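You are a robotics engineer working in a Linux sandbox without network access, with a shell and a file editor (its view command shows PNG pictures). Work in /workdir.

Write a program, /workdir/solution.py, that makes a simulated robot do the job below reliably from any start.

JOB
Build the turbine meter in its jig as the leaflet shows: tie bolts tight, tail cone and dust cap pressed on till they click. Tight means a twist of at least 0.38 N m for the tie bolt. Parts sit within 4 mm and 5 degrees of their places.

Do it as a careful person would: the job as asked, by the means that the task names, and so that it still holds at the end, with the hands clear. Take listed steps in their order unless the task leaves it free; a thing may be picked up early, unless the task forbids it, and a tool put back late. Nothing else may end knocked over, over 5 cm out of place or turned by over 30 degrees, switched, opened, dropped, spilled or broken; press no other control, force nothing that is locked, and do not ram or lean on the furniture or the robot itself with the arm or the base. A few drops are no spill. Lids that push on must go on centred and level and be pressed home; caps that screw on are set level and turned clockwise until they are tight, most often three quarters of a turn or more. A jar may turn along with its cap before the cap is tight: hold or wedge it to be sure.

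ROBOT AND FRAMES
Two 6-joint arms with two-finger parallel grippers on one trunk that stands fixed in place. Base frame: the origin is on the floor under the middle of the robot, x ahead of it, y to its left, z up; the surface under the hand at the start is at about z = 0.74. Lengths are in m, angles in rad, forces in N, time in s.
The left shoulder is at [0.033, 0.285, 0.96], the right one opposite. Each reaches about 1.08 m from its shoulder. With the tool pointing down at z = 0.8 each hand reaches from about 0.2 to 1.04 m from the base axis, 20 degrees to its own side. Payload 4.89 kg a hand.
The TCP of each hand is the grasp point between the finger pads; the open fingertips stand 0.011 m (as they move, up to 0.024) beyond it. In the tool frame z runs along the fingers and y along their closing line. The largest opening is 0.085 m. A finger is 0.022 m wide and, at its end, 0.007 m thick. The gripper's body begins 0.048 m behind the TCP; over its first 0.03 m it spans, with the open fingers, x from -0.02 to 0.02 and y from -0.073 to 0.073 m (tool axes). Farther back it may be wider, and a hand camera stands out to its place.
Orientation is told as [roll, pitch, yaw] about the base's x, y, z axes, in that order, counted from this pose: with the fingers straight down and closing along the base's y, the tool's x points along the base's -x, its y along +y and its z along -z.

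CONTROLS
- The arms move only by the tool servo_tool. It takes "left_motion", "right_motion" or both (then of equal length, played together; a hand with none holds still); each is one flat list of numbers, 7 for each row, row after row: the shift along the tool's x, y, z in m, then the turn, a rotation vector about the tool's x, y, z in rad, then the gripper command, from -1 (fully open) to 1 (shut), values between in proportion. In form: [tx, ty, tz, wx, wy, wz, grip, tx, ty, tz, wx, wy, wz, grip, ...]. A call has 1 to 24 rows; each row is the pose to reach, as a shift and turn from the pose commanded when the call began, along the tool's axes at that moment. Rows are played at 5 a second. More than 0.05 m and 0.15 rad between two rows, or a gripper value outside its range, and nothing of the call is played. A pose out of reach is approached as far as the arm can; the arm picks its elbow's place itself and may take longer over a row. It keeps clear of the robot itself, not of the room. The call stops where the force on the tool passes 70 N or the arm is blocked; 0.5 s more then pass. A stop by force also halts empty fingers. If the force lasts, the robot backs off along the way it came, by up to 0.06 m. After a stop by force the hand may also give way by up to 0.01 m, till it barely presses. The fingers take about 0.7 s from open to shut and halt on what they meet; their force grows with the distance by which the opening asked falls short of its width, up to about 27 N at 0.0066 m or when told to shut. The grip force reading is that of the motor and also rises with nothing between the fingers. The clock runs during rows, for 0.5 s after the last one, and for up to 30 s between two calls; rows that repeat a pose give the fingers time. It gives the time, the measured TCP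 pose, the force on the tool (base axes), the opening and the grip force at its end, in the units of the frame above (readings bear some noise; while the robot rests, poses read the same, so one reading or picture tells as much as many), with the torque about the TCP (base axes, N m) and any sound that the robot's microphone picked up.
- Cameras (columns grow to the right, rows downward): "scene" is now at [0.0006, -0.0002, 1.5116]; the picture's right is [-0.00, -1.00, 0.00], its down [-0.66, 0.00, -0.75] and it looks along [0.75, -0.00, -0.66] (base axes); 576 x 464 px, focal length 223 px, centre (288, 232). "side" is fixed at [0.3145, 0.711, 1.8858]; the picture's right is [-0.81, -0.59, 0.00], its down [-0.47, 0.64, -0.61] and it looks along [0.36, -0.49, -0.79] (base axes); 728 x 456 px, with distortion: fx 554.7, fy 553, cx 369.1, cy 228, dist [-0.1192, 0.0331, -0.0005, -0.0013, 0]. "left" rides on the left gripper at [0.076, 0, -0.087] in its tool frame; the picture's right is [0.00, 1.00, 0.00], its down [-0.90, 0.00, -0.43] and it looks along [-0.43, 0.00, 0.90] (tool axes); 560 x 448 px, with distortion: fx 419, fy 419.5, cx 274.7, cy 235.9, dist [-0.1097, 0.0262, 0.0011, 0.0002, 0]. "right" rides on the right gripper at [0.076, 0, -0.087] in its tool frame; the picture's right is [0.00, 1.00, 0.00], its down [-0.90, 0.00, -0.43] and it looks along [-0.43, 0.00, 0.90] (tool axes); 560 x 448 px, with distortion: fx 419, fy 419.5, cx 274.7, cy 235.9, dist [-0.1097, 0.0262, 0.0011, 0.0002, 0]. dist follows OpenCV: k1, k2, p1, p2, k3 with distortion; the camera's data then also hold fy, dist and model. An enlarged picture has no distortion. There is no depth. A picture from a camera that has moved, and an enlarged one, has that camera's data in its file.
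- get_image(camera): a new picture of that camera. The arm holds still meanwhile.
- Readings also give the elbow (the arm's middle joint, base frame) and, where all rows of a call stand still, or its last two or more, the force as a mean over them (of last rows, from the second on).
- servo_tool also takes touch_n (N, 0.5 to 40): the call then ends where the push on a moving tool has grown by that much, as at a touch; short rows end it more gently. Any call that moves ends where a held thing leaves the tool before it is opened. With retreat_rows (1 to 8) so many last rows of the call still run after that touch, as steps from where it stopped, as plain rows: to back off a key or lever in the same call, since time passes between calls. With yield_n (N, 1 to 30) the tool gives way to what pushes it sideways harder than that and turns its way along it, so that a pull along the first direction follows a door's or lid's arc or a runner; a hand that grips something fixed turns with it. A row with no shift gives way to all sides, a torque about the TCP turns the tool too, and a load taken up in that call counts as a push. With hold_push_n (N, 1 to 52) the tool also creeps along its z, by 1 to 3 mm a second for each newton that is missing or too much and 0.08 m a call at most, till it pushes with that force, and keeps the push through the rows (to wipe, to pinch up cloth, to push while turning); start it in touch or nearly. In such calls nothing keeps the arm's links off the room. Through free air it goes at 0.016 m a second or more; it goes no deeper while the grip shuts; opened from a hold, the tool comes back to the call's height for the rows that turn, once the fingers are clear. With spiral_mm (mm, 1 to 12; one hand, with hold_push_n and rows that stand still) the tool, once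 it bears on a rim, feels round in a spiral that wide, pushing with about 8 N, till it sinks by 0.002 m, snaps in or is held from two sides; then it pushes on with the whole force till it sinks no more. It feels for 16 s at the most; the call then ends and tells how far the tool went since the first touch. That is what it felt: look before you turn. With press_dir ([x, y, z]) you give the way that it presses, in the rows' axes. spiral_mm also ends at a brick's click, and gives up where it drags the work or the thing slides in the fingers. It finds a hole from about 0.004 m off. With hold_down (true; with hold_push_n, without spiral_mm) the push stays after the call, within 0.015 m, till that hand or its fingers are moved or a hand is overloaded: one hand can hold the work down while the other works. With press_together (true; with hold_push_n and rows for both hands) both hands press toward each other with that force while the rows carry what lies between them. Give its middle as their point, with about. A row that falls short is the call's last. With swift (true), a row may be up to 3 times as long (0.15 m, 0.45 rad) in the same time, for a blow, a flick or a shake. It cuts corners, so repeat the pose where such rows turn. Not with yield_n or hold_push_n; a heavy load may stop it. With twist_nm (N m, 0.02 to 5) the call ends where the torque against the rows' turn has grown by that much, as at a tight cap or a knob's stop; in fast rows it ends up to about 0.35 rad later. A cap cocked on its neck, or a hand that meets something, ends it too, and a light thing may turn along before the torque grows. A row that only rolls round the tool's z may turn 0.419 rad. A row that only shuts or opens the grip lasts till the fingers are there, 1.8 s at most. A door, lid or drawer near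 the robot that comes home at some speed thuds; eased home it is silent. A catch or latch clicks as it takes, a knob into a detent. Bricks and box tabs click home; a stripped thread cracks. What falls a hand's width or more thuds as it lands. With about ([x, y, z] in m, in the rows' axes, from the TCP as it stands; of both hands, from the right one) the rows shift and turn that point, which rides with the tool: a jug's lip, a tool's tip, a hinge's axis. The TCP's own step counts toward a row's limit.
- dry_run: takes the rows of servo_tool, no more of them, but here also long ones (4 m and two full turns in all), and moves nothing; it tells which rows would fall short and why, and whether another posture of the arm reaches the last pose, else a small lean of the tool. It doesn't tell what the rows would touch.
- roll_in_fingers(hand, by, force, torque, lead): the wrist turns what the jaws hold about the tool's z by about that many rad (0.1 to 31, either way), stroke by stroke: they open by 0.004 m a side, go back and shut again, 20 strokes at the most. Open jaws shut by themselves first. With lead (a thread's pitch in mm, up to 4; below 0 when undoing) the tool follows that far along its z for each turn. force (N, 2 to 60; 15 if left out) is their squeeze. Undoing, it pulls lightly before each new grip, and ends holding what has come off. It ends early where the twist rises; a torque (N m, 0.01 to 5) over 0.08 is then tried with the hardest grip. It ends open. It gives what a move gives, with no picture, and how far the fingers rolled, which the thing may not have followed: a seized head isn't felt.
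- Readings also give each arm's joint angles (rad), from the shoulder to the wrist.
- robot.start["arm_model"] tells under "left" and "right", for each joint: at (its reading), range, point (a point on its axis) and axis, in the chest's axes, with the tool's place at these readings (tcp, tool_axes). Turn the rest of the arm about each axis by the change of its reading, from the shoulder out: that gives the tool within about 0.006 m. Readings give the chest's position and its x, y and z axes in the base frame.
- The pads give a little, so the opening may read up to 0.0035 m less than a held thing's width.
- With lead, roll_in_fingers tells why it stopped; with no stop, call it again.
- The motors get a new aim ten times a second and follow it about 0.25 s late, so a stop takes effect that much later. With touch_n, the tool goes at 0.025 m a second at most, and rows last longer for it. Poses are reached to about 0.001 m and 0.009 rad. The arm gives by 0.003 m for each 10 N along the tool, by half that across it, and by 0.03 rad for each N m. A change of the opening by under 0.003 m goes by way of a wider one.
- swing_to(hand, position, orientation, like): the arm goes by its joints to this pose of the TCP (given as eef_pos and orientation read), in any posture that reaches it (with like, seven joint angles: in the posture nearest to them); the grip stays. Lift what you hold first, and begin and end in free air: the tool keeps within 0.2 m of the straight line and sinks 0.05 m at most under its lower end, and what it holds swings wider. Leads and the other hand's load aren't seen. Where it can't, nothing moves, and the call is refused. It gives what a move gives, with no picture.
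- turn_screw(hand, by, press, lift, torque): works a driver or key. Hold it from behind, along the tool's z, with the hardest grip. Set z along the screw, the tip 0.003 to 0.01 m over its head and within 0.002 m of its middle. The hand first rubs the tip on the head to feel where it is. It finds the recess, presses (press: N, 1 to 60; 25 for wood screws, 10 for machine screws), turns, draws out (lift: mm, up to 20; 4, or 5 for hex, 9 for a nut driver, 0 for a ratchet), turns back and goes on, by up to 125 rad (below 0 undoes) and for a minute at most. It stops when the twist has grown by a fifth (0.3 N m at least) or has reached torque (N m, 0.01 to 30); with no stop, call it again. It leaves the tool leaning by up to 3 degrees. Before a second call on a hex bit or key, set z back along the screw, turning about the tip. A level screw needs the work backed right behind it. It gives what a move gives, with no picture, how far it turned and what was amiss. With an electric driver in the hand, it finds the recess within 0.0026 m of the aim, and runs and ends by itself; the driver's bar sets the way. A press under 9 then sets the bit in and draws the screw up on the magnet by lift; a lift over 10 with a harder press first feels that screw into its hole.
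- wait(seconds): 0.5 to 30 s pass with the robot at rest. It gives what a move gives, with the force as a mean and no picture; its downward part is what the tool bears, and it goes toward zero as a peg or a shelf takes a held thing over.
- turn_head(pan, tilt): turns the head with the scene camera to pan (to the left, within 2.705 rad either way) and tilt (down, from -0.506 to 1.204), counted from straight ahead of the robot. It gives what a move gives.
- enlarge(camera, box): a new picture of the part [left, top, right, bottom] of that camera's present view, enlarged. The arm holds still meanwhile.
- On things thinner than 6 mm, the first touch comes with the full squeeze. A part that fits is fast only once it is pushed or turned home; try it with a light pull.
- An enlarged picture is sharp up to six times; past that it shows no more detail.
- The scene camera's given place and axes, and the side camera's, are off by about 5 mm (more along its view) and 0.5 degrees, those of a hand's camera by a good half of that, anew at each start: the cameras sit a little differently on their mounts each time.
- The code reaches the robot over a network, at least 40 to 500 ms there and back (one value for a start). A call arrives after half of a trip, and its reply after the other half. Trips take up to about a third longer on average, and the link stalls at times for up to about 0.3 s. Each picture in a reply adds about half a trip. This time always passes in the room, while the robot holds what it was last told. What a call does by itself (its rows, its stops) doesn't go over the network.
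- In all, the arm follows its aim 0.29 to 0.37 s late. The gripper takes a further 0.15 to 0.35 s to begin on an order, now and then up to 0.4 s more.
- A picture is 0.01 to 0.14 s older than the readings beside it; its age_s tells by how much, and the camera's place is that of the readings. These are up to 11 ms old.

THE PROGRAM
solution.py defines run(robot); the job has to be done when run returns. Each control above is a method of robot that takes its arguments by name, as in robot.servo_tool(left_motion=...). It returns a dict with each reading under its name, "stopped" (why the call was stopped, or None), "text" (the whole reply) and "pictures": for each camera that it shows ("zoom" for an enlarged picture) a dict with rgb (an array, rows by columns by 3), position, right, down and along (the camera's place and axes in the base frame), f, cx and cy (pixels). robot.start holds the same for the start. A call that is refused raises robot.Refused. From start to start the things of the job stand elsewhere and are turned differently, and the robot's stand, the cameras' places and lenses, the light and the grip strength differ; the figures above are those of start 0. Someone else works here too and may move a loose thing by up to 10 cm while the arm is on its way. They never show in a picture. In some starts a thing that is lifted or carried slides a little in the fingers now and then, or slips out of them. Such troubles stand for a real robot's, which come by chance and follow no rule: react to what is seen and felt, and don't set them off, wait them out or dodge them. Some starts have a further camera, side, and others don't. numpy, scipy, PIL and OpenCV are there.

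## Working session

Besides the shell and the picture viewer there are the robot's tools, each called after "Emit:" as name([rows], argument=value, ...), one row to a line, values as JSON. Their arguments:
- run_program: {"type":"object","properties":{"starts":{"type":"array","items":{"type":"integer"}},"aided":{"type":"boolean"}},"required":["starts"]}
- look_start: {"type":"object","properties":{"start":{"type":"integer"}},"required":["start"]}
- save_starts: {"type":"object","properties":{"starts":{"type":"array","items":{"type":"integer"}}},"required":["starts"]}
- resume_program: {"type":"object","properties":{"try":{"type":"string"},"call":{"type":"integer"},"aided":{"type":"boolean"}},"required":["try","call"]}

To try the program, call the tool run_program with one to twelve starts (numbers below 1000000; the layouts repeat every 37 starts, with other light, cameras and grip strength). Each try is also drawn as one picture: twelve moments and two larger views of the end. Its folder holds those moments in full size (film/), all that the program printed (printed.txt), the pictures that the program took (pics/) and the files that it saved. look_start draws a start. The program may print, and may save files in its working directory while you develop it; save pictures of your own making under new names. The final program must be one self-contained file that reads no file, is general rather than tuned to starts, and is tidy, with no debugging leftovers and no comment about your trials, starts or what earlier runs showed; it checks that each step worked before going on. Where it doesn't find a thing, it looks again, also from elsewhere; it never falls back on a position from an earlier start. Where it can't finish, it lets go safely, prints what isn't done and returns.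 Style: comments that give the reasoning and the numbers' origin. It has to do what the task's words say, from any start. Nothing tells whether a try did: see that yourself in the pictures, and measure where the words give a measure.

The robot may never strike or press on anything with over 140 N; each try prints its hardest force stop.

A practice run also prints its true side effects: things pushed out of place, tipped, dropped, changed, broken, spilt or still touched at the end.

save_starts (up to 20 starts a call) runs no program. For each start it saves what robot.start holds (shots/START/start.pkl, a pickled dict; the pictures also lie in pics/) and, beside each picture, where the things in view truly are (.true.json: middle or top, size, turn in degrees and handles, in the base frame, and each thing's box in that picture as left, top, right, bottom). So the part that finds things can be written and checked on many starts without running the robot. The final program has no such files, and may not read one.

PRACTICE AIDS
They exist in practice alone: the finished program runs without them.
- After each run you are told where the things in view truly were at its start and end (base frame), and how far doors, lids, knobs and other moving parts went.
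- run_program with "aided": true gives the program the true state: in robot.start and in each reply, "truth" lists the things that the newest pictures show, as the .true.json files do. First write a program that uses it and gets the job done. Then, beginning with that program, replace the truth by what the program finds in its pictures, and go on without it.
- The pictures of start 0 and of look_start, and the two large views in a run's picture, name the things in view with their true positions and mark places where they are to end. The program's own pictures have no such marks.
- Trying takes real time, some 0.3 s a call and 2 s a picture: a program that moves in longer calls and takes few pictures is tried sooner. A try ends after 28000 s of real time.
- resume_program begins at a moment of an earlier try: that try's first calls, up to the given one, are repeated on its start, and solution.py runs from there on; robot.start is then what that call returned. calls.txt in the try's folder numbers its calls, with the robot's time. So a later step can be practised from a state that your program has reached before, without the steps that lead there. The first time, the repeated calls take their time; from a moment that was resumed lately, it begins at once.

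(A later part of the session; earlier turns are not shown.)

```bash
cd /workdir && cat src/h_key.py && cat src/i_job.py
```

```text
# --------------------------------------------------------------------------
# The hex key. An upright hand doesn't reach over the far bolt, so the key is
# held at a slant, by its bend, and the hand circles the bolt's axis.
# --------------------------------------------------------------------------

SLANT = 30 * DEG
FLAT = 60 * DEG
BACKLASH = 6 * DEG  # a 6 mm key turns this far either way in a 6.3 mm socket
SOCKET = 4.7 * MM  # its depth
PRESS = 4  # N; enough to follow the bolt down, too little to push the key through the fingers
TIGHT = 0.42  # N m; the 0.38 asked for, and twice the noise of the reading
PULL = 0.48  # N m; what is aimed at. A grip of 23 N gives way at about 0.5


class Drive:
    """A hand with the key over a bolt. head: the top of that bolt. angle: the key's yaw."""

    def __init__(self, arm, hold):
        self.arm, self.hold = arm, hold
        self.head, self.angle = None, 0.0

    def at(self, angle, height):
        """The tool's pose with the key's tip this high over the head."""
        return spun(shifted(self.head, UP * height), angle) @ self.hold

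    @property
    def tip(self):
        return (self.arm.tool @ inverse(self.hold) - self.head)[:3, 3]

    @property
    def twist(self):
        """The torque about the bolt's axis."""
        lever = (self.arm.tool - self.head)[:3, 3]
        return abs(self.arm.read("moment") + np.cross(lever, self.arm.force))[2]

    def circle(self, end, height, step):
        angles = np.linspace(self.angle, end, 2 + int(abs(end - self.angle) / step))
        return [self.at(angle, height) for angle in angles[1:]]

    def swing(self, end):
        """Draws the key up, and circles to end."""
        arm, path = self.arm, self.circle(end, ABOVE, 0.14)
        if self.tip[2] < ABOVE / 2:
            arm.aim, rise = arm.tool, UP * (ABOVE - self.tip[2])
            path = [shifted(arm.aim, rise * share) for share in (0.15, 0.5, 1)] + path
        else:
            path = arm.line(arm.aim, self.at(self.angle, ABOVE), 0.02, 0.1) + path
        stopped = arm.play(path + path[-1:])
        if stopped:
            raise Trouble(f"the key was stopped over the bolt: {stopped.split(';')[0]}")
        self.angle = end

    def touch(self):
        """Steers the tip to just over the head, and lowers it from there till it bears."""
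        arm, tip = self.arm, inverse(self.hold)[:3, 3]
        for height in np.array([5, 1.5, 1.5, 1.5]) * MM:
            if arm.steer(self.at(self.angle, height), tip, step=0.004, touch_n=PRESS):
                return
            if height < 2 * MM and np.hypot(*self.tip[:2]) < 0.3 * MM:
                break
        arm.steer(self.at(self.angle, -6 * MM), tip, step=0.7 * MM, touch_n=3)

    def run(self, end, step):
        """Turns on to end, pressing, so that the key drops in once its flats meet the socket's.

        Says whether the twist rose before that.
        """
        while self.angle > end + 2 * DEG:
            height = self.tip[2]
            self.arm.aim = self.at(self.angle, height)
            path = self.circle(max(end, self.angle - 22 * step), height, step)  # one call's worth
            stopped = self.arm.press(path, PRESS, twist_nm=0.15)
            self.angle += wrap(yaw_of(self.arm.tool @ inverse(self.hold)) - self.angle)
            if stopped:
                return True
        return False

    def pull_tight(self, end):
        """Goes on in small steps, then eases off. Gives the highest twist that was read at rest."""
        arm, height = self.arm, self.tip[2] - 1 * MM
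        most = 0.0
        # Too much twist would pry the fingers apart.
        while most < PULL and self.angle > end and arm.opening < 10 * MM:
            self.angle -= 3 * DEG
            arm.play([self.at(self.angle, height)] * 3)
            note("pull", self.angle / DEG, self.twist, arm.opening / MM, arm.force, self.tip / MM)
            # With a force to the side, the twist might come from the hand's meeting something.
            most = max(most, self.twist * (np.hypot(*arm.force[:2]) < 8))
        for _ in range(12):
            if self.twist > 0.08:
                self.angle += 4 * DEG
                arm.play([self.at(self.angle, height)] * 2)
                note("ease", self.angle / DEG, self.twist, arm.opening / MM)
        return most


class Tightening(Hands):
    def stroke(self, arm, hold, head):
        """The key's first and last angle in the longest stroke that the hand can make here.

        It is a number of flats and the backlash, so that the key meets the socket again.
        """
        cloud, step = self.obstacles(head[:3, 3]), 5 * DEG
        longest, start, first = 0.0, 0.0, None
        for angle in np.arange(0, -4 * np.pi, -step):
            tool = spun(head, angle) @ hold
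            if arm.strain(tool, UP * ABOVE) < 1.2 and clearance(tool, 6 * MM, cloud) > 0.01:
                first = angle if first is None else first
                longest, start = max((longest, start), (first - angle, first))
            else:
                first = None
        length = FLAT * int((longest - BACKLASH) / FLAT) + BACKLASH
        start -= (longest - length) / 2
        return start, start - length

    def gauge(self, drive, key, bolt, flange):
        """Measures the bolt's head, and the key's tip against it. Says whether both were seen."""
        arm, spot, shank = drive.arm, drive.head[:3, 3] + UP * ABOVE / 2, BOLT.height - BOLT_HEAD.height
        head, bolt.frame = pose(carry(bolt.frame, UP * shank)), None
        own, side = arm.look(spot, 0.055), self.side_view(arm, spot, 0.085, flange)
        own.screens = [flange]
        # The head sinks with each stroke, but the flange's hole keeps it from going aside.
        head = own.slide(BOLT_HEAD, head, 3 * MM, True, 0.2 * MM, unit(own.camera[:3, 2] * [1, 1, 0]))[1]
        head = refine([own, side], BOLT_HEAD, head, [1 * MM] * 3 + [1e-4] * 3,
                      reaches=np.r_[2 * MM, 1.5 * MM, COARSE_TO_FINE])[1]
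        note("head", "bolt", (head - drive.head)[:3, 3] / MM + [0, 0, 8], inverse(self.board) @ head)
        seen = [rectify(view, BOLT_HEAD, head, 1 * MM) for view in (own, side)][0]
        if seen:
            drive.head = shifted(head, UP * BOLT_HEAD.height)
        bolt.frame = shifted(drive.head, -UP * BOLT.height)
        guess = own.tool @ inverse(drive.hold)
        match, tip = find_tip([own, side], key, guess)
        note("tip2", "key", view=side, shape=RODS[KEY], fit=tip)
        note("tip", "key", match, (inverse(guess) @ tip)[:3, 3] / MM, view=own, shape=RODS[KEY], fit=tip)
        if match > 0.48:  # true finds rate 0.55 to 0.75
            drive.hold = inverse(tip) @ own.tool
        return seen and match > 0.48

    def parallax(self, drive, angle):
        """How differently the two hand cameras see the key's tip at this angle; 0.6 is plenty."""
        eyes = drive.at(angle, ABOVE) @ CAMERA_MOUNT, shifted(self.other(drive.arm).park, UP * 0.09)
        return min(np.linalg.norm(np.cross(*(unit((eye - drive.head)[:3, 3]) for eye in eyes))), 0.6)

    def screw_down(self, drive, key, bolt, flange, wanted):
        """Turns the bolt till it is tight. Gives False if the key must first be taken afresh.

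        wanted: the hold in which the key's short arm lies between the pads.
        """
        arm, drive.head = drive.arm, pose(carry(bolt.frame, UP * BOLT.height))
        first, last = self.stroke(arm, drive.hold, drive.head)
        note("stroke", arm.side, first / DEG, (first - last) / DEG)
        if first - last < FLAT:
            raise Stuck("no hand can swing the key over a bolt")
        stations = sorted(first - np.radians([0, 20, 40, 60]), key=lambda a: -self.parallax(drive, a))
        drive.angle, misses = stations[0], 0
        self.travel(arm, drive.at(drive.angle, ABOVE), below=0.1)
        for _ in range(45):  # the bolt has six turns to go, or 34 of the shortest strokes
            self.mind(arm, key)
            for station in stations[:3]:
                if drive.angle != station or drive.tip[2] < ABOVE / 2:
                    drive.swing(station)
                if self.gauge(drive, key, bolt, flange):
                    break
            else:
                return False
            note("grip is", (drive.hold - wanted)[:3, 3] / MM, angle_between(drive.hold, wanted) / DEG)
            if (np.linalg.norm((drive.hold - wanted)[:3, 3]) > 8 * MM
                    or angle_between(drive.hold, wanted) > 8 * DEG):
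                return False
            key.haunts = [spun(shifted(drive.head, -UP * SOCKET), first)]
            # A stroke lowers the head by under 1 mm. The turning slows as it nears its lug.
            ending = (drive.head - flange.frame)[2, 3] < 12 * MM + BOLT_HEAD.height + 2 * MM
            drive.head = shifted(drive.head, PROBES[misses % len(PROBES)])
            if drive.angle != first:
                drive.swing(first)
            drive.touch()
            note("set", drive.tip / MM)
            twist = drive.pull_tight(last) if drive.run(last, 0.08 if ending else 0.135) else 0.0
            note("run", "IN" if drive.tip[2] < -SOCKET / 2 else "out", ending, (first - drive.angle) / DEG, drive.tip / MM, arm.force, twist)
            if ending and twist > TIGHT:
                drive.swing(drive.angle)
                return True
            misses += drive.tip[2] > -SOCKET / 2
        raise Stuck("a tie bolt doesn't get tight")

    def stand_key(self, arm, key, hold):
        """Stands the key in an empty sleeve, turned so that the arm can take it in this hold."""
        self.empty_hands(key)
        self.find(key)
        goals = []
        for sleeve in (self.sleeves[1], self.sleeves[0], self.sleeves[2]):
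            cloud = self.obstacles(sleeve.frame[:3, 3], key, sleeve)
            seats = [seat for seat in turns(sleeve.frame) if arm.strain(seat @ hold, UP * HOVER) < 0.8
                     and passage(seat @ hold, UP * HOVER, 0.02, cloud) > 6 * MM]
            goals += [self.goal(key, seats, [sleeve], 3 * MM, 6 * MM)] if seats else []
        if not goals:
            raise Stuck("the key can't be stood in a sleeve")
        goal = next((each for each in goals if key.sits(each.seats, each.slack) or self.plan(key, each)),
                    goals[0])
        self.deliver(key, goal.seats, [goal.mark], goal.drop, goal.slack)
        stood = min(goal.seats, key=lambda seat: angle_between(seat, key.frame))
        return goal._replace(seats=[stood], arms=[arm])

    def tighten(self, key, bolts, flange):
        """Tightens the bolts. The key ends in a sleeve again, or wherever it has fallen."""
        hold = shifted(key.grasp(np.pi, SLANT), UP * 4 * MM)
        heads = [pose(carry(bolt.frame, UP * BOLT.height)) for bolt in bolts]
        sleeve = self.sleeves[1].frame @ pose((0, 0, 0.15), TOOL_DOWN)
        # The arm whose shortest stroke is the longest, provided it gets at the sleeves.
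        arm = max(self.workers, key=lambda each: (each.leaned(sleeve, most=SLANT) is not None,
                  min(np.subtract(*self.stroke(each, hold, head)) for head in heads),
                  each is self.nearest(sleeve[:3, 3])))
        todo = list(bolts)
        for _ in range(12):
            try:
                goal = self.stand_key(arm, key, hold)
                grasp = self.pick(key, goal, [(0, hold)])
                drive = Drive(arm, grasp.hold)
                while todo and self.screw_down(drive, key, todo[0], flange, hold):
                    todo.pop(0)
                self.put(grasp._replace(hold=drive.hold), key, goal)
            except Trouble as trouble:
                print(trouble)
                note("TROUBLE", trouble)
            if not todo:
                return
        raise Stuck("the key doesn't stay in the hand")


# --------------------------------------------------------------------------
# The job
# --------------------------------------------------------------------------

# The leaflet's order, with the height of each part's foot over the board and how
# far it may drop onto its seat (mm).
STEPS = [("gasket", 14, 6), ("inlet spool", 18, 0), ("flow straightener", 28, 14),
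         ("gasket", 48, 6), ("shaft carrier", 52, 0),
         ("bearing", 78, 0), ("rotor", 86, 0), ("bearing", 100, 0), ("tail cone", 108, 0),
         ("gasket", 66, 6), ("clear housing", 70, 0), ("pick-up collar", 80, 0),
         ("gasket", 120, 6), ("outlet flange", 124, 0)]
CAP_STEP = "dust cap", 149, 0
BOLT_START = 13 * MM  # a bolt's foot, resting on the thread in the base
TUBES = BASE, SPOOL, CARRIER, HOUSING, FLANGE


class Job(Tightening):
    def part(self, name):
        """A loose part of this name; if there are several, one whose place is known."""
        return min((part for part in self.loose if part.name == name),
                   key=lambda part: part.frame is None)

    def fitted(self, *shapes):
        return [thing for thing in self.stack if thing.shape in shapes]

    def fit(self, part, frame, drop):
        self.deliver(part, turns(frame, part.shape.period), self.stack, drop)
        self.loose.remove(part)
        self.stack.append(part)

    def stack_up(self, name, height, drop):
        """Fits a part on the meter's axis."""
        part = self.part(name)
        place = (inverse(self.board) @ self.fitted(*TUBES)[-1].frame)[:2, 3]
        # The spigots leave about 1 mm of play, of which 0.4 mm keep the stack from wandering.
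        if part.shape in TUBES:
            place -= unit(place) * min(np.linalg.norm(place), 0.4 * MM)
        yaw = np.pi if part.shape is COLLAR else 0  # the leaflet shows its probe at the front
        self.fit(part, self.board @ pose((*place, height * MM), about_z(yaw)), drop * MM)

    def set_bolt(self, angle):
        """Sets a bolt through the flange's lug into the base's."""
        hole = carry(self.board, about_z(angle) @ [BOLT_CIRCLE, 0, BOLT_START])
        lugs = carry(self.fitted(FLANGE)[0].frame,
                     [about_z(each) @ [BOLT_CIRCLE, 0, 12 * MM] for each in LUG_ANGLES])
        lug = min(lugs, key=lambda each: np.linalg.norm(each - hole))
        self.fit(self.part("tie bolt"), pose(hole, swing(UP, unit(lug - hole))), 3 * MM)

    def tighten_bolts(self):
        self.tighten(self.part("hex key"), self.fitted(BOLT), self.fitted(FLANGE)[0])

    def put_key_back(self):
        self.deliver(self.part("hex key"), [self.board @ KEY_PLACE], self.rails, 2 * MM, ROUGH)

    def steps(self):
        """The whole job, as pairs of what is to be done and a function that does it."""
        def stacking(step):
            return f"fit the {step[0]}", functools.partial(self.stack_up, *step)

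        return [("find the jig", self.find_jig), ("find the parts", self.survey),
                *map(stacking, STEPS),
                *[("set a tie bolt", functools.partial(self.set_bolt, each)) for each in LUG_ANGLES],
                ("tighten the tie bolts", self.tighten_bolts), stacking(CAP_STEP),
                ("put the hex key back", self.put_key_back)]

    def withdraw(self):
        """Sets down whatever a hand still holds, and takes both hands clear."""
        lost = [part for part in self.loose if part.frame is None]
        if lost:
            self.empty_hands(max(lost, key=lambda part: part.shape.height))
        for arm in self.arms:
            self.park(arm)


def run(robot):
    job = Job(robot)
    todo = job.steps()
    try:
        while todo:
            todo[0][1]()
            todo.pop(0)
    except (Stuck, Trouble, robot.Refused) as reason:
        print(f"Stopped: {reason}. Not done: {'; '.join(what for what, _ in todo)}.")
    try:
        job.withdraw()
    except (Trouble, robot.Refused) as reason:
        print(f"The hands are not clear: {reason}.")
    if not todo:
        print("The turbine meter is built.")
```

```bash
cd /workdir && grep -n "STEP" runs/017_start11/notes.txt | tail -8; awk '/STEP tighten|STEP.*tight/{f=1} f' runs/017_start11/notes.txt | cut -c1-200 | head -220
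```

```text
125:  631 STEP fit the gasket
158:  819 STEP fit the outlet flange
167:  872 STEP set a tie bolt
179:  933 STEP set a tie bolt
191:  986 STEP set a tie bolt
203: 1039 STEP tighten the tie bolts
692: 2576 STEP fit the dust cap
702: 2616 STEP put the hex key back
 1039 STEP tighten the tie bolts
 1039 plan hex key right 20.80 [0.06 -1.15] (894.1 -477.7 779.0 l30.0 y-90) (817.2 -420.1 825.0 l60.0 y-15)
 1048 locate hex key 0.92 (893.2 -401.0 760.6 l89.9 y180) 0.00 #83
 1057 down [-0.92 0.37 0.41] None
 1058 grip 7.50 [0.80 -0.70 0.10] 37.00
 1068 rectify mark 0.86 [-0.32 0.86 0.00] #85
 1068 rectify mark 0.88 [0.07 0.28 -0.00] #84
 1068 hold2 hex key #85
 1068 hold hex key 0.57 [0.66 0.07 0.63] [0.09 -0.29 0.66] #84
 1076 aim [0.81 0.85 -0.05] None
 1078 push 6 [1.68 0.82 55.15] [-0.10 0.20 1.50] stopped in row 6 (right hand): the force on the tool changed by as much as was asked
 1082 rectify mark 0.81 [-0.35 0.79 0.00] #87
 1082 rectify mark 0.89 [-0.49 0.23 -0.00] #86
 1082 hold2 hex key #87
 1082 hold hex key 0.64 [0.13 0.38 -0.62] [0.05 0.16 -0.13] #86
 1092 aim [0.69 -0.17 0.38] None
 1102 push 6 [0.19 -0.29 2.97] [-3.80 -0.40 0.00] stopped in row 16 (right hand): the force on the tool changed by as much as was asked
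 1107 check hex key 0.95 [0.00 -0.53 0.71] 0.74 -1.69 #88
 1107 plan hex key right 20.80 [0.09 -1.88] (836.9 -417.9 836.6 l30.0 y-107) (837.1 -417.3 836.0 l30.0 y-105)
 1113 locate hex key 0.80 (835.0 -425.3 748.1 l0.0 y74) 0.00 #89
 1122 down [-0.28 0.59 -0.38] None
 1123 grip 6.10 [2.10 -1.40 0.70] 35.60
 1126 stroke right -69.50 186.00
 1138 rectify mark 0.53 [-1.03 0.54 0.00] #91
 1138 head bolt [-2.98 0.03 0.93] (42.7 -1.1 143.9 l0.0 y-0)
 1138 rectify mark 0.98 [0.00 0.00 0.00] #90
 1138 rectify mark 0.49 [1.39 -0.27 0.00] #91
 1138 tip2 key #91
 1138 tip key 0.70 [-0.18 0.05 -2.85] #90
 1138 grip is [-0.36 0.01 2.59] 0.14
 1147 set [0.00 0.28 -0.17]
 1154 run IN False 185.98 [-0.38 0.03 -5.20] [0.20 0.90 2.50] 0.00
 1161 rectify mark 0.53 [-1.07 0.66 0.00] #93
 1161 head bolt [-0.19 0.24 -0.55] (42.5 -0.8 143.4 l0.0 y-0)
 1161 rectify mark 0.98 [0.00 -0.00 0.00] #92
 1161 rectify mark 0.37 [1.46 -0.03 0.00] #93
 1161 tip2 key #93
 1161 tip key 0.76 [0.57 0.06 0.02] #92
 1161 grip is [-0.36 0.01 2.52] 0.46
 1174 set [-0.08 0.78 0.36]
 1181 run IN False 186.12 [0.25 0.35 -5.08] [-0.40 -1.60 2.80] 0.00
 1189 rectify mark 0.51 [-0.91 0.58 0.00] #95
 1189 head bolt [0.29 0.21 -0.72] (42.8 -0.6 142.7 l0.0 y-0)
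 1189 rectify mark 0.96 [0.00 -0.00 0.00] #94
 1189 rectify mark 0.51 [1.21 0.14 0.00] #95
 1189 tip2 key #95
 1189 tip key 0.71 [0.03 0.09 -0.49] #94
 1189 grip is [-0.36 0.01 3.01] 0.49
 1203 set [-0.18 0.19 -4.52]
 1210 run IN False 186.32 [-0.28 -0.01 -5.14] [-1.50 0.10 4.70] 0.00
 1217 rectify mark 0.53 [-0.86 0.55 0.00] #97
 1217 head bolt [0.13 0.39 -0.29] (42.9 -0.2 142.4 l0.0 y-0)
 1217 rectify mark 0.98 [0.01 -0.00 0.00] #96
 1217 rectify mark 0.40 [1.11 -0.01 0.00] #97
 1217 tip2 key #97
 1217 tip key 0.73 [0.29 -0.01 -0.18] #96
 1217 grip is [-0.36 0.01 3.16] 0.66
 1230 set [-1.85 0.32 -0.00]
 1237 run out False 185.72 [-2.01 1.25 -0.12] [-1.30 0.70 3.40] 0.00
 1245 rectify mark 0.51 [-0.92 0.54 0.00] #99
 1245 head bolt [-0.16 -0.10 -0.57] (42.7 -0.3 141.8 l0.0 y-0)
 1245 rectify mark 0.99 [0.00 -0.00 0.00] #98
 1245 rectify mark 0.50 [1.04 0.16 0.00] #99
 1245 tip2 key #99
 1245 tip key 0.76 [0.51 0.03 -0.14] #98
 1245 grip is [-0.36 0.01 3.26] 0.97
 1259 set [-0.09 0.27 0.25]
 1266 run IN False 185.97 [-0.17 -0.48 -4.96] [0.20 -0.50 4.40] 0.00
 1273 rectify mark 0.52 [-0.84 0.54 0.00] #101
 1273 head bolt [-0.09 -0.06 -0.37] (42.6 -0.4 141.4 l0.0 y-0)
 1273 rectify mark 1.00 [0.00 -0.00 -0.00] #100
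 1273 rectify mark 0.56 [1.27 0.03 0.00] #101
 1273 tip2 key #101
 1273 tip key 0.75 [0.04 -0.04 -0.57] #100
 1273 grip is [-0.36 0.01 3.83] 0.99
 1285 set [0.12 0.11 -4.92]
 1292 run IN False 185.78 [0.56 -0.73 -5.61] [-2.10 0.20 3.20] 0.00
 1300 rectify mark 0.52 [-0.99 0.59 0.00] #103
 1300 head bolt [0.19 0.11 -0.58] (42.8 -0.3 140.8 l0.0 y-0)
 1300 rectify mark 0.99 [0.00 -0.00 0.00] #102
 1300 rectify mark 0.51 [1.16 0.00 0.00] #103
 1300 tip2 key #103
 1300 tip key 0.71 [0.74 0.09 0.10] #102
 1300 grip is [-0.36 0.01 3.67] 1.46
 1314 set [0.16 0.22 -4.65]
 1321 run IN False 186.12 [-0.23 -0.36 -5.61] [0.10 0.20 2.80] 0.00
 1329 rectify mark 0.53 [-0.74 0.64 0.00] #105
 1329 head bolt [-0.09 -0.21 -0.97] (42.7 -0.5 139.9 l0.0 y-0)
 1329 rectify mark 0.98 [0.00 -0.00 0.00] #104
 1329 rectify mark 0.54 [1.19 0.21 0.00] #105
 1329 tip2 key #105
 1329 tip key 0.75 [0.55 -0.01 -0.05] #104
 1329 grip is [-0.36 0.01 3.68] 1.80
 1343 set [0.08 0.27 -4.35]
 1350 run IN False 185.76 [0.06 0.42 -4.97] [0.70 -2.90 3.70] 0.00
 1358 rectify mark 0.54 [-0.13 0.55 0.00] #107
 1358 head bolt [0.52 0.87 -0.17] (43.3 0.4 139.7 l0.0 y-0)
 1358 rectify mark 0.99 [0.01 0.00 0.00] #106
 1358 rectify mark 0.54 [0.78 -0.19 0.00] #107
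 1358 tip2 key #107
 1358 tip key 0.76 [0.30 -0.03 -0.01] #106
 1358 grip is [-0.36 0.01 3.66] 1.98
 1371 set [0.07 0.22 -4.67]
 1378 run IN False 186.14 [-0.19 0.34 -5.19] [0.00 -0.40 4.30] 0.00
 1386 rectify mark 0.51 [-0.21 0.61 0.00] #109
 1386 head bolt [-0.03 0.18 -0.80] (43.2 0.5 138.9 l0.0 y-0)
 1386 rectify mark 0.98 [0.01 -0.00 0.00] #108
 1386 rectify mark 0.52 [0.69 0.02 0.00] #109
 1386 tip2 key #109
 1386 tip key 0.70 [-0.46 -0.04 -7.43] #108
 1386 grip is [-0.36 0.01 11.13] 1.71
 1402 rectify mark 0.85 [-0.20 0.34 0.00] #111
 1402 rectify mark 0.83 [0.06 0.48 -0.00] #110
 1402 hold2 hex key #111
 1402 hold hex key 0.67 [0.14 0.16 0.36] [-0.04 -1.22 0.11] #110
 1411 aim [-0.50 -0.27 1.09] None
 1419 push 6 [-0.00 -0.27 15.69] [0.60 0.10 -0.50] stopped in row 8 (right hand): the force on the tool changed by as much as was asked
 1424 rectify mark 0.81 [-0.21 0.44 0.00] #113
 1424 rectify mark 0.86 [-0.25 0.14 -0.00] #112
 1424 hold2 hex key #113
 1424 hold hex key 0.69 [-0.34 0.63 -0.47] [-0.49 -0.18 -0.13] #112
 1434 aim [0.06 0.72 0.32] None
 1445 push 6 [0.39 -0.45 0.94] [0.10 -0.80 0.70] stopped in row 18 (right hand): the force on the tool changed by as much as was asked
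 1450 check hex key 0.84 [-0.66 -1.08 -0.08] 0.16 0.04 #114
 1450 plan hex key right 20.80 [0.10 -1.85] (836.5 -418.5 836.0 l30.0 y-105) (837.1 -417.3 836.0 l30.0 y-105)
 1453 locate hex key 0.79 (834.8 -424.7 747.5 l0.0 y75) 0.00 #115
 1460 down [-0.97 -0.02 0.81] None
 1462 grip 5.80 [-0.50 -0.20 0.00] 35.70
 1464 stroke right -69.50 186.00
 1476 rectify mark 0.50 [-0.74 0.19 0.00] #117
 1476 head bolt [0.11 0.11 0.00] (43.3 0.6 138.9 l0.0 y-0)
 1476 rectify mark 1.00 [0.01 -0.00 0.00] #116
 1476 rectify mark 0.50 [0.56 -0.00 0.00] #117
 1476 tip2 key #117
 1476 tip key 0.72 [-0.45 0.05 0.44] #116
 1476 grip is [-0.94 -0.02 0.41] 0.53
 1488 set [-0.15 0.14 -1.18]
 1496 run IN False 186.00 [-0.23 -0.37 -5.60] [-1.10 1.10 5.50] 0.00
 1503 rectify mark 0.51 [-0.67 0.28 0.00] #119
 1503 head bolt [0.20 -0.13 -0.65] (43.5 0.5 138.3 l0.0 y-0)
 1503 rectify mark 0.99 [0.00 -0.00 0.00] #118
 1503 rectify mark 0.50 [0.47 0.02 0.00] #119
 1503 tip2 key #119
 1503 tip key 0.72 [0.67 0.08 0.15] #118
 1503 grip is [-0.94 -0.02 0.21] 0.22
 1515 set [0.07 -0.45 -0.67]
 1522 run IN False 185.71 [0.21 -0.04 -5.01] [-1.10 -2.60 4.90] 0.00
 1529 rectify mark 0.50 [-0.39 0.41 0.00] #121
 1529 head bolt [0.03 0.29 -0.60] (43.6 0.8 137.7 l0.0 y-0)
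 1529 rectify mark 1.00 [0.00 -0.00 0.00] #120
 1529 rectify mark 0.54 [0.22 0.00 0.00] #121
 1529 tip2 key #121
 1529 tip key 0.69 [0.07 0.08 -0.56] #120
 1529 grip is [-0.94 -0.02 0.77] 0.24
 1542 set [0.20 0.04 -0.80]
 1552 run IN True 186.14 [-0.23 -0.71 -5.59] [-0.50 -1.00 2.80] 0.00
 1559 rectify mark 0.48 [-0.54 0.38 0.00] #123
 1559 head bolt [-0.08 0.10 -0.63] (43.5 0.9 137.0 l0.0 y-0)
 1559 rectify mark 0.98 [0.00 -0.00 0.00] #122
 1559 rectify mark 0.49 [0.40 -0.05 0.00] #123
 1559 tip2 key #123
 1559 tip key 0.68 [0.61 -0.04 0.11] #122
 1559 grip is [-0.94 -0.02 0.61] 0.44
 1572 set [1.06 0.44 0.26]
 1582 run out True 186.11 [1.02 1.06 -0.05] [-0.80 0.20 3.40] 0.00
 1589 rectify mark 0.51 [-0.53 0.32 0.00] #125
 1589 head bolt [-0.11 -0.24 -0.31] (43.4 0.7 136.7 l0.0 y-0)
 1589 rectify mark 0.99 [0.01 -0.00 0.00] #124
 1589 rectify mark 0.55 [0.56 0.04 0.00] #125
 1589 tip2 key #125
 1589 tip key 0.73 [0.42 0.01 -0.11] #124
 1589 grip is [-0.94 -0.02 0.69] 0.68
 1602 set [-0.12 -0.23 0.60]
 1612 pull -211.53 0.07 5.80 [-0.30 -0.50 2.30] [-0.21 0.17 -4.91]
 1614 pull -214.53 0.31 5.80 [0.50 -1.50 2.60] [0.22 0.73 -4.91]
 1615 pull -217.53 0.38 5.80 [0.00 -1.30 2.40] [-0.33 0.10 -4.91]
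 1617 pull -220.53 0.42 6.50 [0.10 -2.60 3.80] [-0.20 0.34 -4.92]
 1619 pull -223.53 0.46 6.50 [1.10 -3.00 5.40] [0.50 0.48 -4.70]
 1620 pull -226.53 0.54 6.50 [0.30 -3.10 3.60] [0.86 0.85 -4.71]
 1622 ease -222.53 0.11 5.80
 1623 ease -218.53 0.01 5.80
 1623 run IN True 149.03 [-0.22 -0.95 -5.06] [0.20 -2.00 3.60] 0.54
 1625 stroke right -64.50 186.00
 1633 rectify mark 0.47 [-0.92 0.21 0.00] #127
 1633 head bolt [0.03 0.59 0.86] (-20.8 37.2 143.8 l0.0 y-0)
 1633 rectify mark 1.00 [0.01 -0.00 0.00] #126
 1633 rectify mark 0.66 [0.81 -0.04 0.00] #127
 1633 tip2 key #127
 1633 tip key 0.66 [-0.32 0.07 -0.35] #126
 1633 grip is [-0.94 -0.02 1.06] 0.51
 1647 set [0.52 0.88 -4.84]
 1654 run IN False 185.94 [0.80 1.49 -5.12] [-0.80 -4.30 5.80] 0.00
 1662 rectify mark 0.51 [-0.93 0.23 0.00] #129
 1662 head bolt [-0.33 0.36 -0.47] (-21.1 37.6 143.4 l0.0 y-0)
 1662 rectify mark 0.99 [0.01 0.00 0.00] #128
 1662 rectify mark 0.69 [1.23 -0.08 0.00] #129
 1662 tip2 key #129
 1662 tip key 0.62 [0.85 -0.00 0.11] #128
 1662 grip is [-0.94 -0.02 0.88] 1.01
 1675 set [-0.99 -0.74 0.16]
 1682 run IN False 185.81 [-0.40 -0.03 -5.05] [0.90 0.00 2.80] 0.00
 1689 rectify mark 0.46 [-1.04 0.13 0.00] #131
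 1689 head bolt [0.05 0.05 -0.73] (-21.1 37.6 142.6 l0.0 y-0)
 1689 rectify mark 0.96 [0.01 -0.00 0.00] #130
 1689 rectify mark 0.65 [1.05 -0.00 0.00] #131
 1689 tip2 key #131
 1689 tip key 0.66 [-0.26 -0.10 -5.28] #130
 1689 grip is [-0.94 -0.02 6.18] 0.85
 1702 set [0.67 -0.74 0.40]
 1709 run out False 185.72 [0.44 -0.74 -0.20] [-0.50 0.70 5.10] 0.00
 1716 rectify mark 0.48 [-0.98 0.11 0.00] #133
 1716 head bolt [-0.08 0.01 -0.33] (-21.2 37.6 142.3 l0.0 y-0)
 1716 rectify mark 0.99 [0.02 -0.00 0.00] #132
 1716 rectify mark 0.57 [0.60 0.06 0.00] #133
 1716 tip2 key #133
 1716 tip key 0.67 [-0.03 0.05 -5.40] #132
 1716 grip is [-0.94 -0.02 11.58] 0.84
 1732 rectify mark 0.88 [-0.18 0.82 0.00] #135
 1732 rectify mark 0.80 [-0.06 0.15 -0.00] #134
 1732 hold2 hex key #135
```

View /workdir/runs/017_start11/film.png

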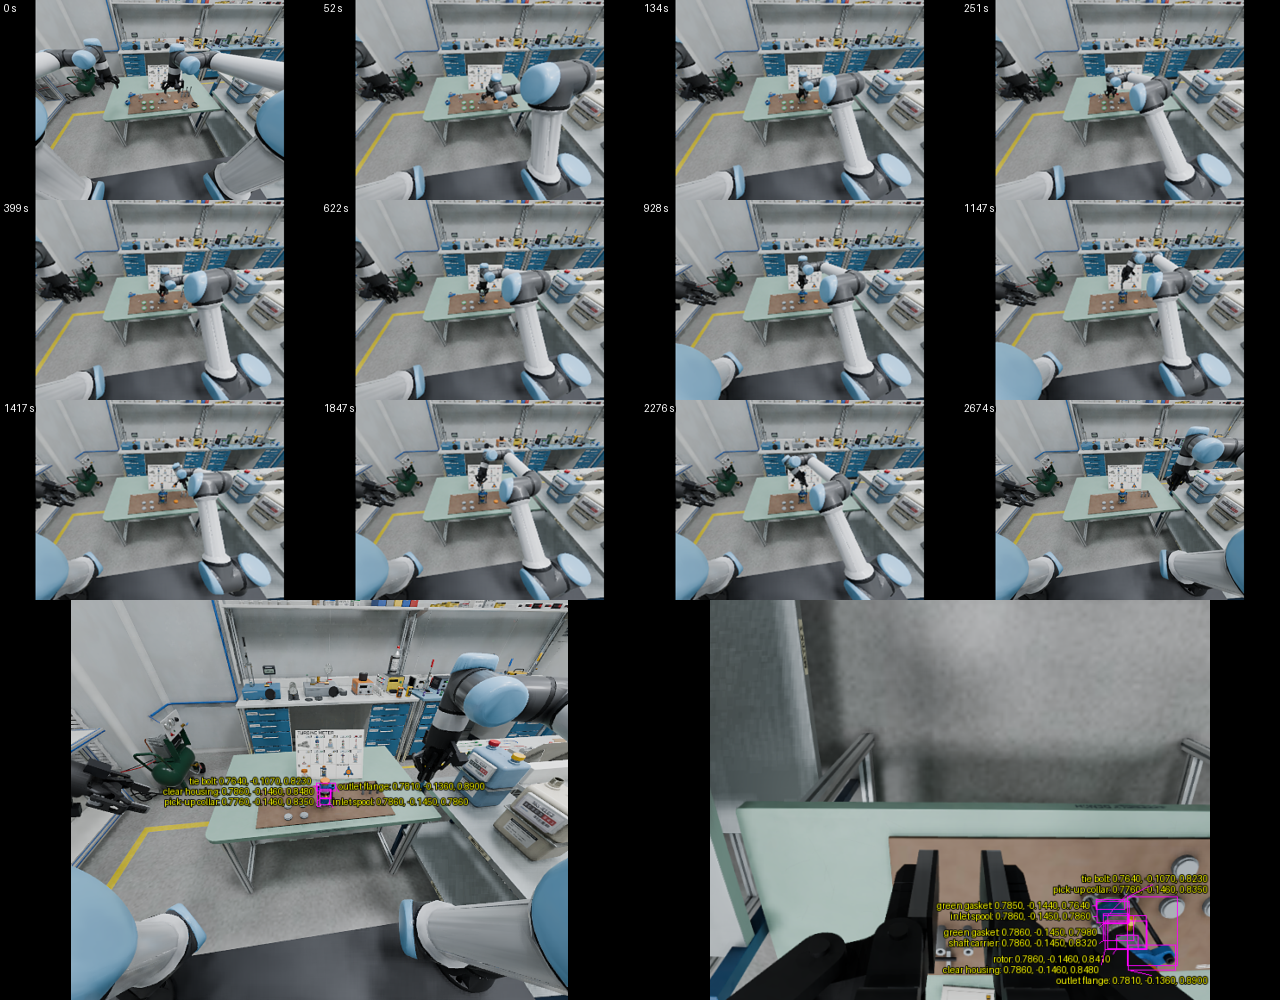

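```bash
cd /workdir && for s in 0 1 3 7; do echo "=== $s"; awk '/STEP tighten|STEP.*tight/{f=1} f' runs/017_start$s/notes.txt | grep -v "rectify\|tip2\|hold2\| tip key\|grip is" | cut -c1-150 > /tmp/n$s.txt; wc -l /tmp/n$s.txt; grep -n "TROUBLE\|stroke" /tmp/n$s.txt | cut -c1-170 | head -20; done
```

```text
=== 0
122 /tmp/n0.txt
14: 1007 stroke right -452.00 126.00
69: 1385 stroke right -452.00 126.00
87: 1485 stroke right -57.00 186.00
95: 1528 TROUBLE the hex key sits badly in the fingers
=== 1
216 /tmp/n1.txt
16: 1201 stroke right -92.00 126.00
98: 1766 stroke right -87.00 126.00
111: 1824 stroke right -87.00 126.00
187: 2341 stroke right -87.00 126.00
197: 2377 stroke right -422.00 186.00
201: 2401 TROUBLE the right arm was stopped on its way: stopped in row 22 (right hand): the held thing left the tool
=== 3
156 /tmp/n3.txt
26:  948 stroke right -82.00 246.00
69: 1318 stroke right -77.00 246.00
110: 1628 stroke right -84.50 246.00
111: 1636 TROUBLE the right arm was stopped on its way: stopped in row 4 (right hand): the held thing left the tool
=== 7
268 /tmp/n7.txt
14: 1076 stroke right -452.00 126.00
82: 1549 stroke right -59.50 186.00
116: 1819 stroke right -59.50 186.00
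140: 1970 stroke right -64.50 186.00
152: 2033 stroke right -64.50 186.00
164: 2094 stroke right -64.50 186.00
176: 2157 stroke right -64.50 186.00
188: 2222 stroke right -62.00 186.00
200: 2283 stroke right -62.00 186.00
212: 2343 stroke right -64.50 186.00
224: 2406 stroke right -62.00 186.00
236: 2468 stroke right -64.50 186.00
248: 2530 stroke right -64.50 186.00
260: 2594 stroke right -64.50 186.00
```

```bash
cd /workdir && for s in 2 4 9 6; do echo "=== $s"; awk '/STEP set a tie/{f=1} f' runs/017_start$s/notes.txt | grep -v "rectify\|tip2\|hold2\| tip key\|grip is" | cut -c1-150 > /tmp/n$s.txt; wc -l /tmp/n$s.txt; grep -n "TROUBLE\|stroke\|FAILED" /tmp/n$s.txt | cut -c1-170 | head -20; done
```

```text
=== 2
348 /tmp/n2.txt
41:  890 stroke right -457.00 126.00
121: 1403 stroke right -64.50 186.00
158: 1686 stroke right -62.00 186.00
176: 1804 stroke right -67.00 186.00
224: 2134 stroke right -454.50 126.00
232: 2157 stroke right -422.00 186.00
240: 2180 stroke right -67.00 186.00
279: 2388 TROUBLE the dust cap doesn't go home
309: 2570 TROUBLE the dust cap doesn't go home
318: 2633 TROUBLE the dust cap is not where it was seen
=== 4
355 /tmp/n4.txt
44:  940 stroke right -92.00 126.00
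109: 1364 stroke right -87.00 126.00
192: 1866 stroke right -452.00 126.00
238: 2136 stroke right -422.00 186.00
260: 2273 stroke right -89.50 126.00
268: 2298 stroke right -87.00 126.00
275: 2315 stroke right -422.00 186.00
295: 2408 TROUBLE the dust cap is not where it was seen
303: 2465 TROUBLE no grasp suits the dust cap
339: 2692 TROUBLE the dust cap doesn't go home
340: 2696 TROUBLE the left arm was stopped on its way: stopped in row 12 (left hand): the force on the tool passed its limit at 96 N (the readings are fro
341: 2700 TROUBLE the left arm was stopped on its way: stopped in row 12 (left hand): the force on the tool passed its limit at 84 N (the readings are fro
342: 2702 TROUBLE the left arm was stopped on its way: stopped in row 4 (left hand): the force on the tool passed its limit at 94 N (the readings are from
349: 2755 TROUBLE no grasp suits the dust cap
354: 2798 TROUBLE the fingers didn't get the dust cap
=== 9
290 /tmp/n9.txt
41: 1008 stroke right -92.00 126.00
105: 1458 stroke right -87.00 126.00
128: 1572 stroke right -87.00 126.00
150: 1704 stroke right -87.00 126.00
162: 1776 stroke right -87.00 126.00
179: 1867 stroke right -87.00 126.00
191: 1941 stroke right -87.00 126.00
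206: 2031 stroke right -87.00 126.00
218: 2104 stroke right -87.00 126.00
239: 2210 stroke right -87.00 126.00
251: 2281 stroke right -87.00 126.00
265: 2353 stroke right -87.00 126.00
279: 2424 stroke right -87.00 126.00
=== 6
193 /tmp/n6.txt
7:  817 TROUBLE the tie bolt slipped out of the fingers
28:  993 TROUBLE the tie bolt slipped out of the fingers
51: 1197 TROUBLE the tie bolt slipped out of the fingers
58: 1262 TROUBLE no grasp suits the tie bolt
67: 1318 TROUBLE the tie bolt sits badly in the fingers
87: 1543 TROUBLE the dust cap slipped out of the fingers
94: 1599 TROUBLE no grasp suits the dust cap
130: 1854 TROUBLE the dust cap doesn't go home
131: 1858 TROUBLE the left arm was stopped on its way: stopped in row 11 (left hand): the force on the tool passed its limit at 70 N (the readings are fro
132: 1861 TROUBLE the left arm was stopped on its way: stopped in row 4 (left hand): the force on the tool passed its limit at 146 N (the readings are fro
139: 1923 TROUBLE no grasp suits the dust cap
142: 1959 TROUBLE the dust cap is not where it was seen
149: 1999 TROUBLE the dust cap is not where it was seen
158: 2054 TROUBLE the dust cap is not where it was seen
165: 2097 TROUBLE no grasp suits the dust cap
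168: 2134 TROUBLE the dust cap is not where it was seen
169: 2134 FAILED the dust cap doesn't get to its place
183: 2207 TROUBLE the hex key slipped out of the fingers
192: 2295 TROUBLE the fingers didn't get the hex key
```

```bash
cd /workdir && sed -n '55,122p' /tmp/n0.txt | cut -c1-130
```

```text
 1306 set [-0.05 0.05 -4.55]
 1311 run IN False 126.06 [0.13 0.47 -5.22] [-0.30 0.40 3.40] 0.00
 1315 head bolt [0.19 0.25 -0.28] (43.4 -0.7 138.0 l0.0 y0)
 1328 set [-0.11 0.05 -4.92]
 1332 run IN False 125.83 [0.03 0.08 -5.19] [0.60 -0.80 3.30] 0.00
 1336 head bolt [0.09 -0.11 -0.48] (43.4 -0.9 137.5 l0.0 y0)
 1350 hold hex key 0.87 [-0.14 -0.82 -0.45] [0.20 -0.85 0.03] #125
 1358 aim [-0.73 -0.69 -0.12] None
 1368 push 6 [-0.03 -0.39 0.58] [-0.20 -0.30 0.60] stopped in row 18 (right hand): the force on the tool changed by as much as was
 1373 check hex key 0.86 [1.34 0.41 -0.05] 0.47 -0.03 #127
 1373 plan hex key right 20.80 [0.11 -1.70] (835.6 -317.3 836.4 l30.0 y-90) (834.4 -317.3 836.4 l30.0 y-90)
 1375 locate hex key 0.67 (837.3 -325.1 747.9 l0.0 y94) 0.00 #128
 1382 down [0.77 -0.16 -0.11] None
 1383 grip 6.00 [-6.50 1.00 0.30] 26.00
 1385 stroke right -452.00 126.00
 1395 head bolt [-0.12 0.21 0.20] (43.3 -0.6 137.7 l0.0 y0)
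 1405 set [0.12 -0.45 -4.85]
 1412 run IN True 126.01 [-0.07 0.30 -5.33] [0.40 0.70 4.10] 0.00
 1417 head bolt [0.07 -0.05 -0.63] (43.4 -0.7 137.1 l0.0 y0)
 1428 set [0.01 -0.01 -4.72]
 1435 run IN True 126.04 [-0.01 0.32 -5.20] [0.40 0.70 3.50] 0.00
 1440 head bolt [-0.04 -0.15 -0.37] (43.4 -0.9 136.7 l0.0 y0)
 1450 set [0.88 0.74 0.21]
 1457 run out True 125.97 [0.05 0.67 -0.60] [-1.10 0.50 3.00] 0.00
 1462 head bolt [0.07 0.00 -0.17] (43.4 -0.8 136.5 l0.0 y0)
 1473 set [0.12 0.16 -0.21]
 1478 pull -513.20 0.11 6.00 [0.20 0.20 3.10] [0.13 0.50 -4.99]
 1480 pull -516.20 0.35 6.40 [0.40 0.20 2.50] [-0.16 0.60 -5.00]
 1481 pull -519.20 0.44 6.40 [1.50 0.80 2.70] [-0.43 0.73 -5.07]
 1482 pull -522.20 0.50 6.40 [1.70 0.30 3.70] [-0.48 0.66 -4.90]
 1484 ease -518.20 0.02 5.80
 1484 run IN True 66.20 [-0.27 0.31 -5.09] [0.40 2.30 1.30] 0.50
 1485 stroke right -57.00 186.00
 1490 head bolt [2.92 1.18 1.47] (-18.1 38.8 144.5 l0.0 y0)
 1495 head bolt [3.37 -0.63 1.71] (-17.7 37.0 144.7 l0.0 y0)
 1501 head bolt [1.65 -0.41 -2.04] (-19.4 37.2 141.0 l0.0 y0)
 1515 hold hex key 0.14 [29.65 -0.98 -13.12] [0.89 20.93 -1.27] #143
 1519 hold hex key 0.16 [13.74 -3.84 -27.80] [2.12 20.29 -2.81] #145
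 1524 hold hex key 0.29 [26.63 -3.28 -15.19] [1.79 20.23 -2.76] #147
 1528 hold hex key 0.29 [16.51 -1.79 -25.26] [0.84 21.97 -2.39] #149
 1528 TROUBLE the hex key sits badly in the fingers
 1559 examine hex key 0.05 (870.8 -160.2 868.2 l38.6 y-84) (819.7 -160.4 747.9 l0.0 y0) #151
 1559 examine2 hex key #152
 1604 examine hex key 0.16 (830.4 -255.9 763.3 l83.5 y180) (826.6 -309.3 703.9 l0.0 y0) #161
 1604 examine2 hex key #162
 1635 examine hex key 0.22 (849.3 -319.1 759.7 l81.6 y-2) (825.7 -355.6 703.9 l0.0 y0) #163
 1635 examine2 hex key #164
 1665 examine hex key 0.17 (835.1 -348.3 772.2 l88.9 y7) (825.6 -265.6 703.9 l0.0 y0) #165
 1665 examine2 hex key #166
 1698 examine hex key 0.18 (863.6 315.4 741.9 l87.6 y-86) (942.6 303.1 703.9 l0.0 y0) #167
 1698 examine2 hex key #168
 1748 examine hex key 0.14 (918.7 -309.7 752.0 l80.7 y-97) (832.0 -307.3 703.9 l0.0 y0) #177
 1748 examine2 hex key #178
 1778 examine hex key 0.24 (653.7 -317.2 737.3 l81.8 y-6) (663.4 -393.1 703.9 l0.0 y0) #179
 1778 examine2 hex key #180
 1805 examine hex key 0.16 (823.8 -346.2 776.9 l84.7 y-19) (827.4 -263.7 703.9 l0.0 y0) #181
 1805 examine2 hex key #182
 1840 examine hex key 0.19 (862.4 313.6 740.0 l87.6 y-87) (941.1 303.3 703.9 l0.0 y0) #183
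 1840 examine2 hex key #184
 1886 examine hex key 0.21 (847.9 -324.1 780.5 l69.0 y-5) (827.0 -355.5 703.9 l0.0 y0) #193
 1886 examine2 hex key #194
 1920 examine hex key 0.23 (912.8 -358.2 820.8 l82.2 y97) (847.3 -360.6 703.9 l0.0 y0) #195
 1920 examine2 hex key #196
 1955 examine hex key 0.15 (827.2 -249.8 776.3 l89.4 y9) (827.5 -265.0 703.9 l0.0 y0) #197
 1955 examine2 hex key #198
 1987 examine hex key 0.17 (912.3 -310.4 756.8 l89.0 y77) (828.2 -309.2 703.9 l0.0 y0) #199
 1987 examine2 hex key #200
 1987 END Traceback (most recent call last): |   File "solution.py", line 2286, in guarded |     action() |     ~~~~~~^^ |   File 
```

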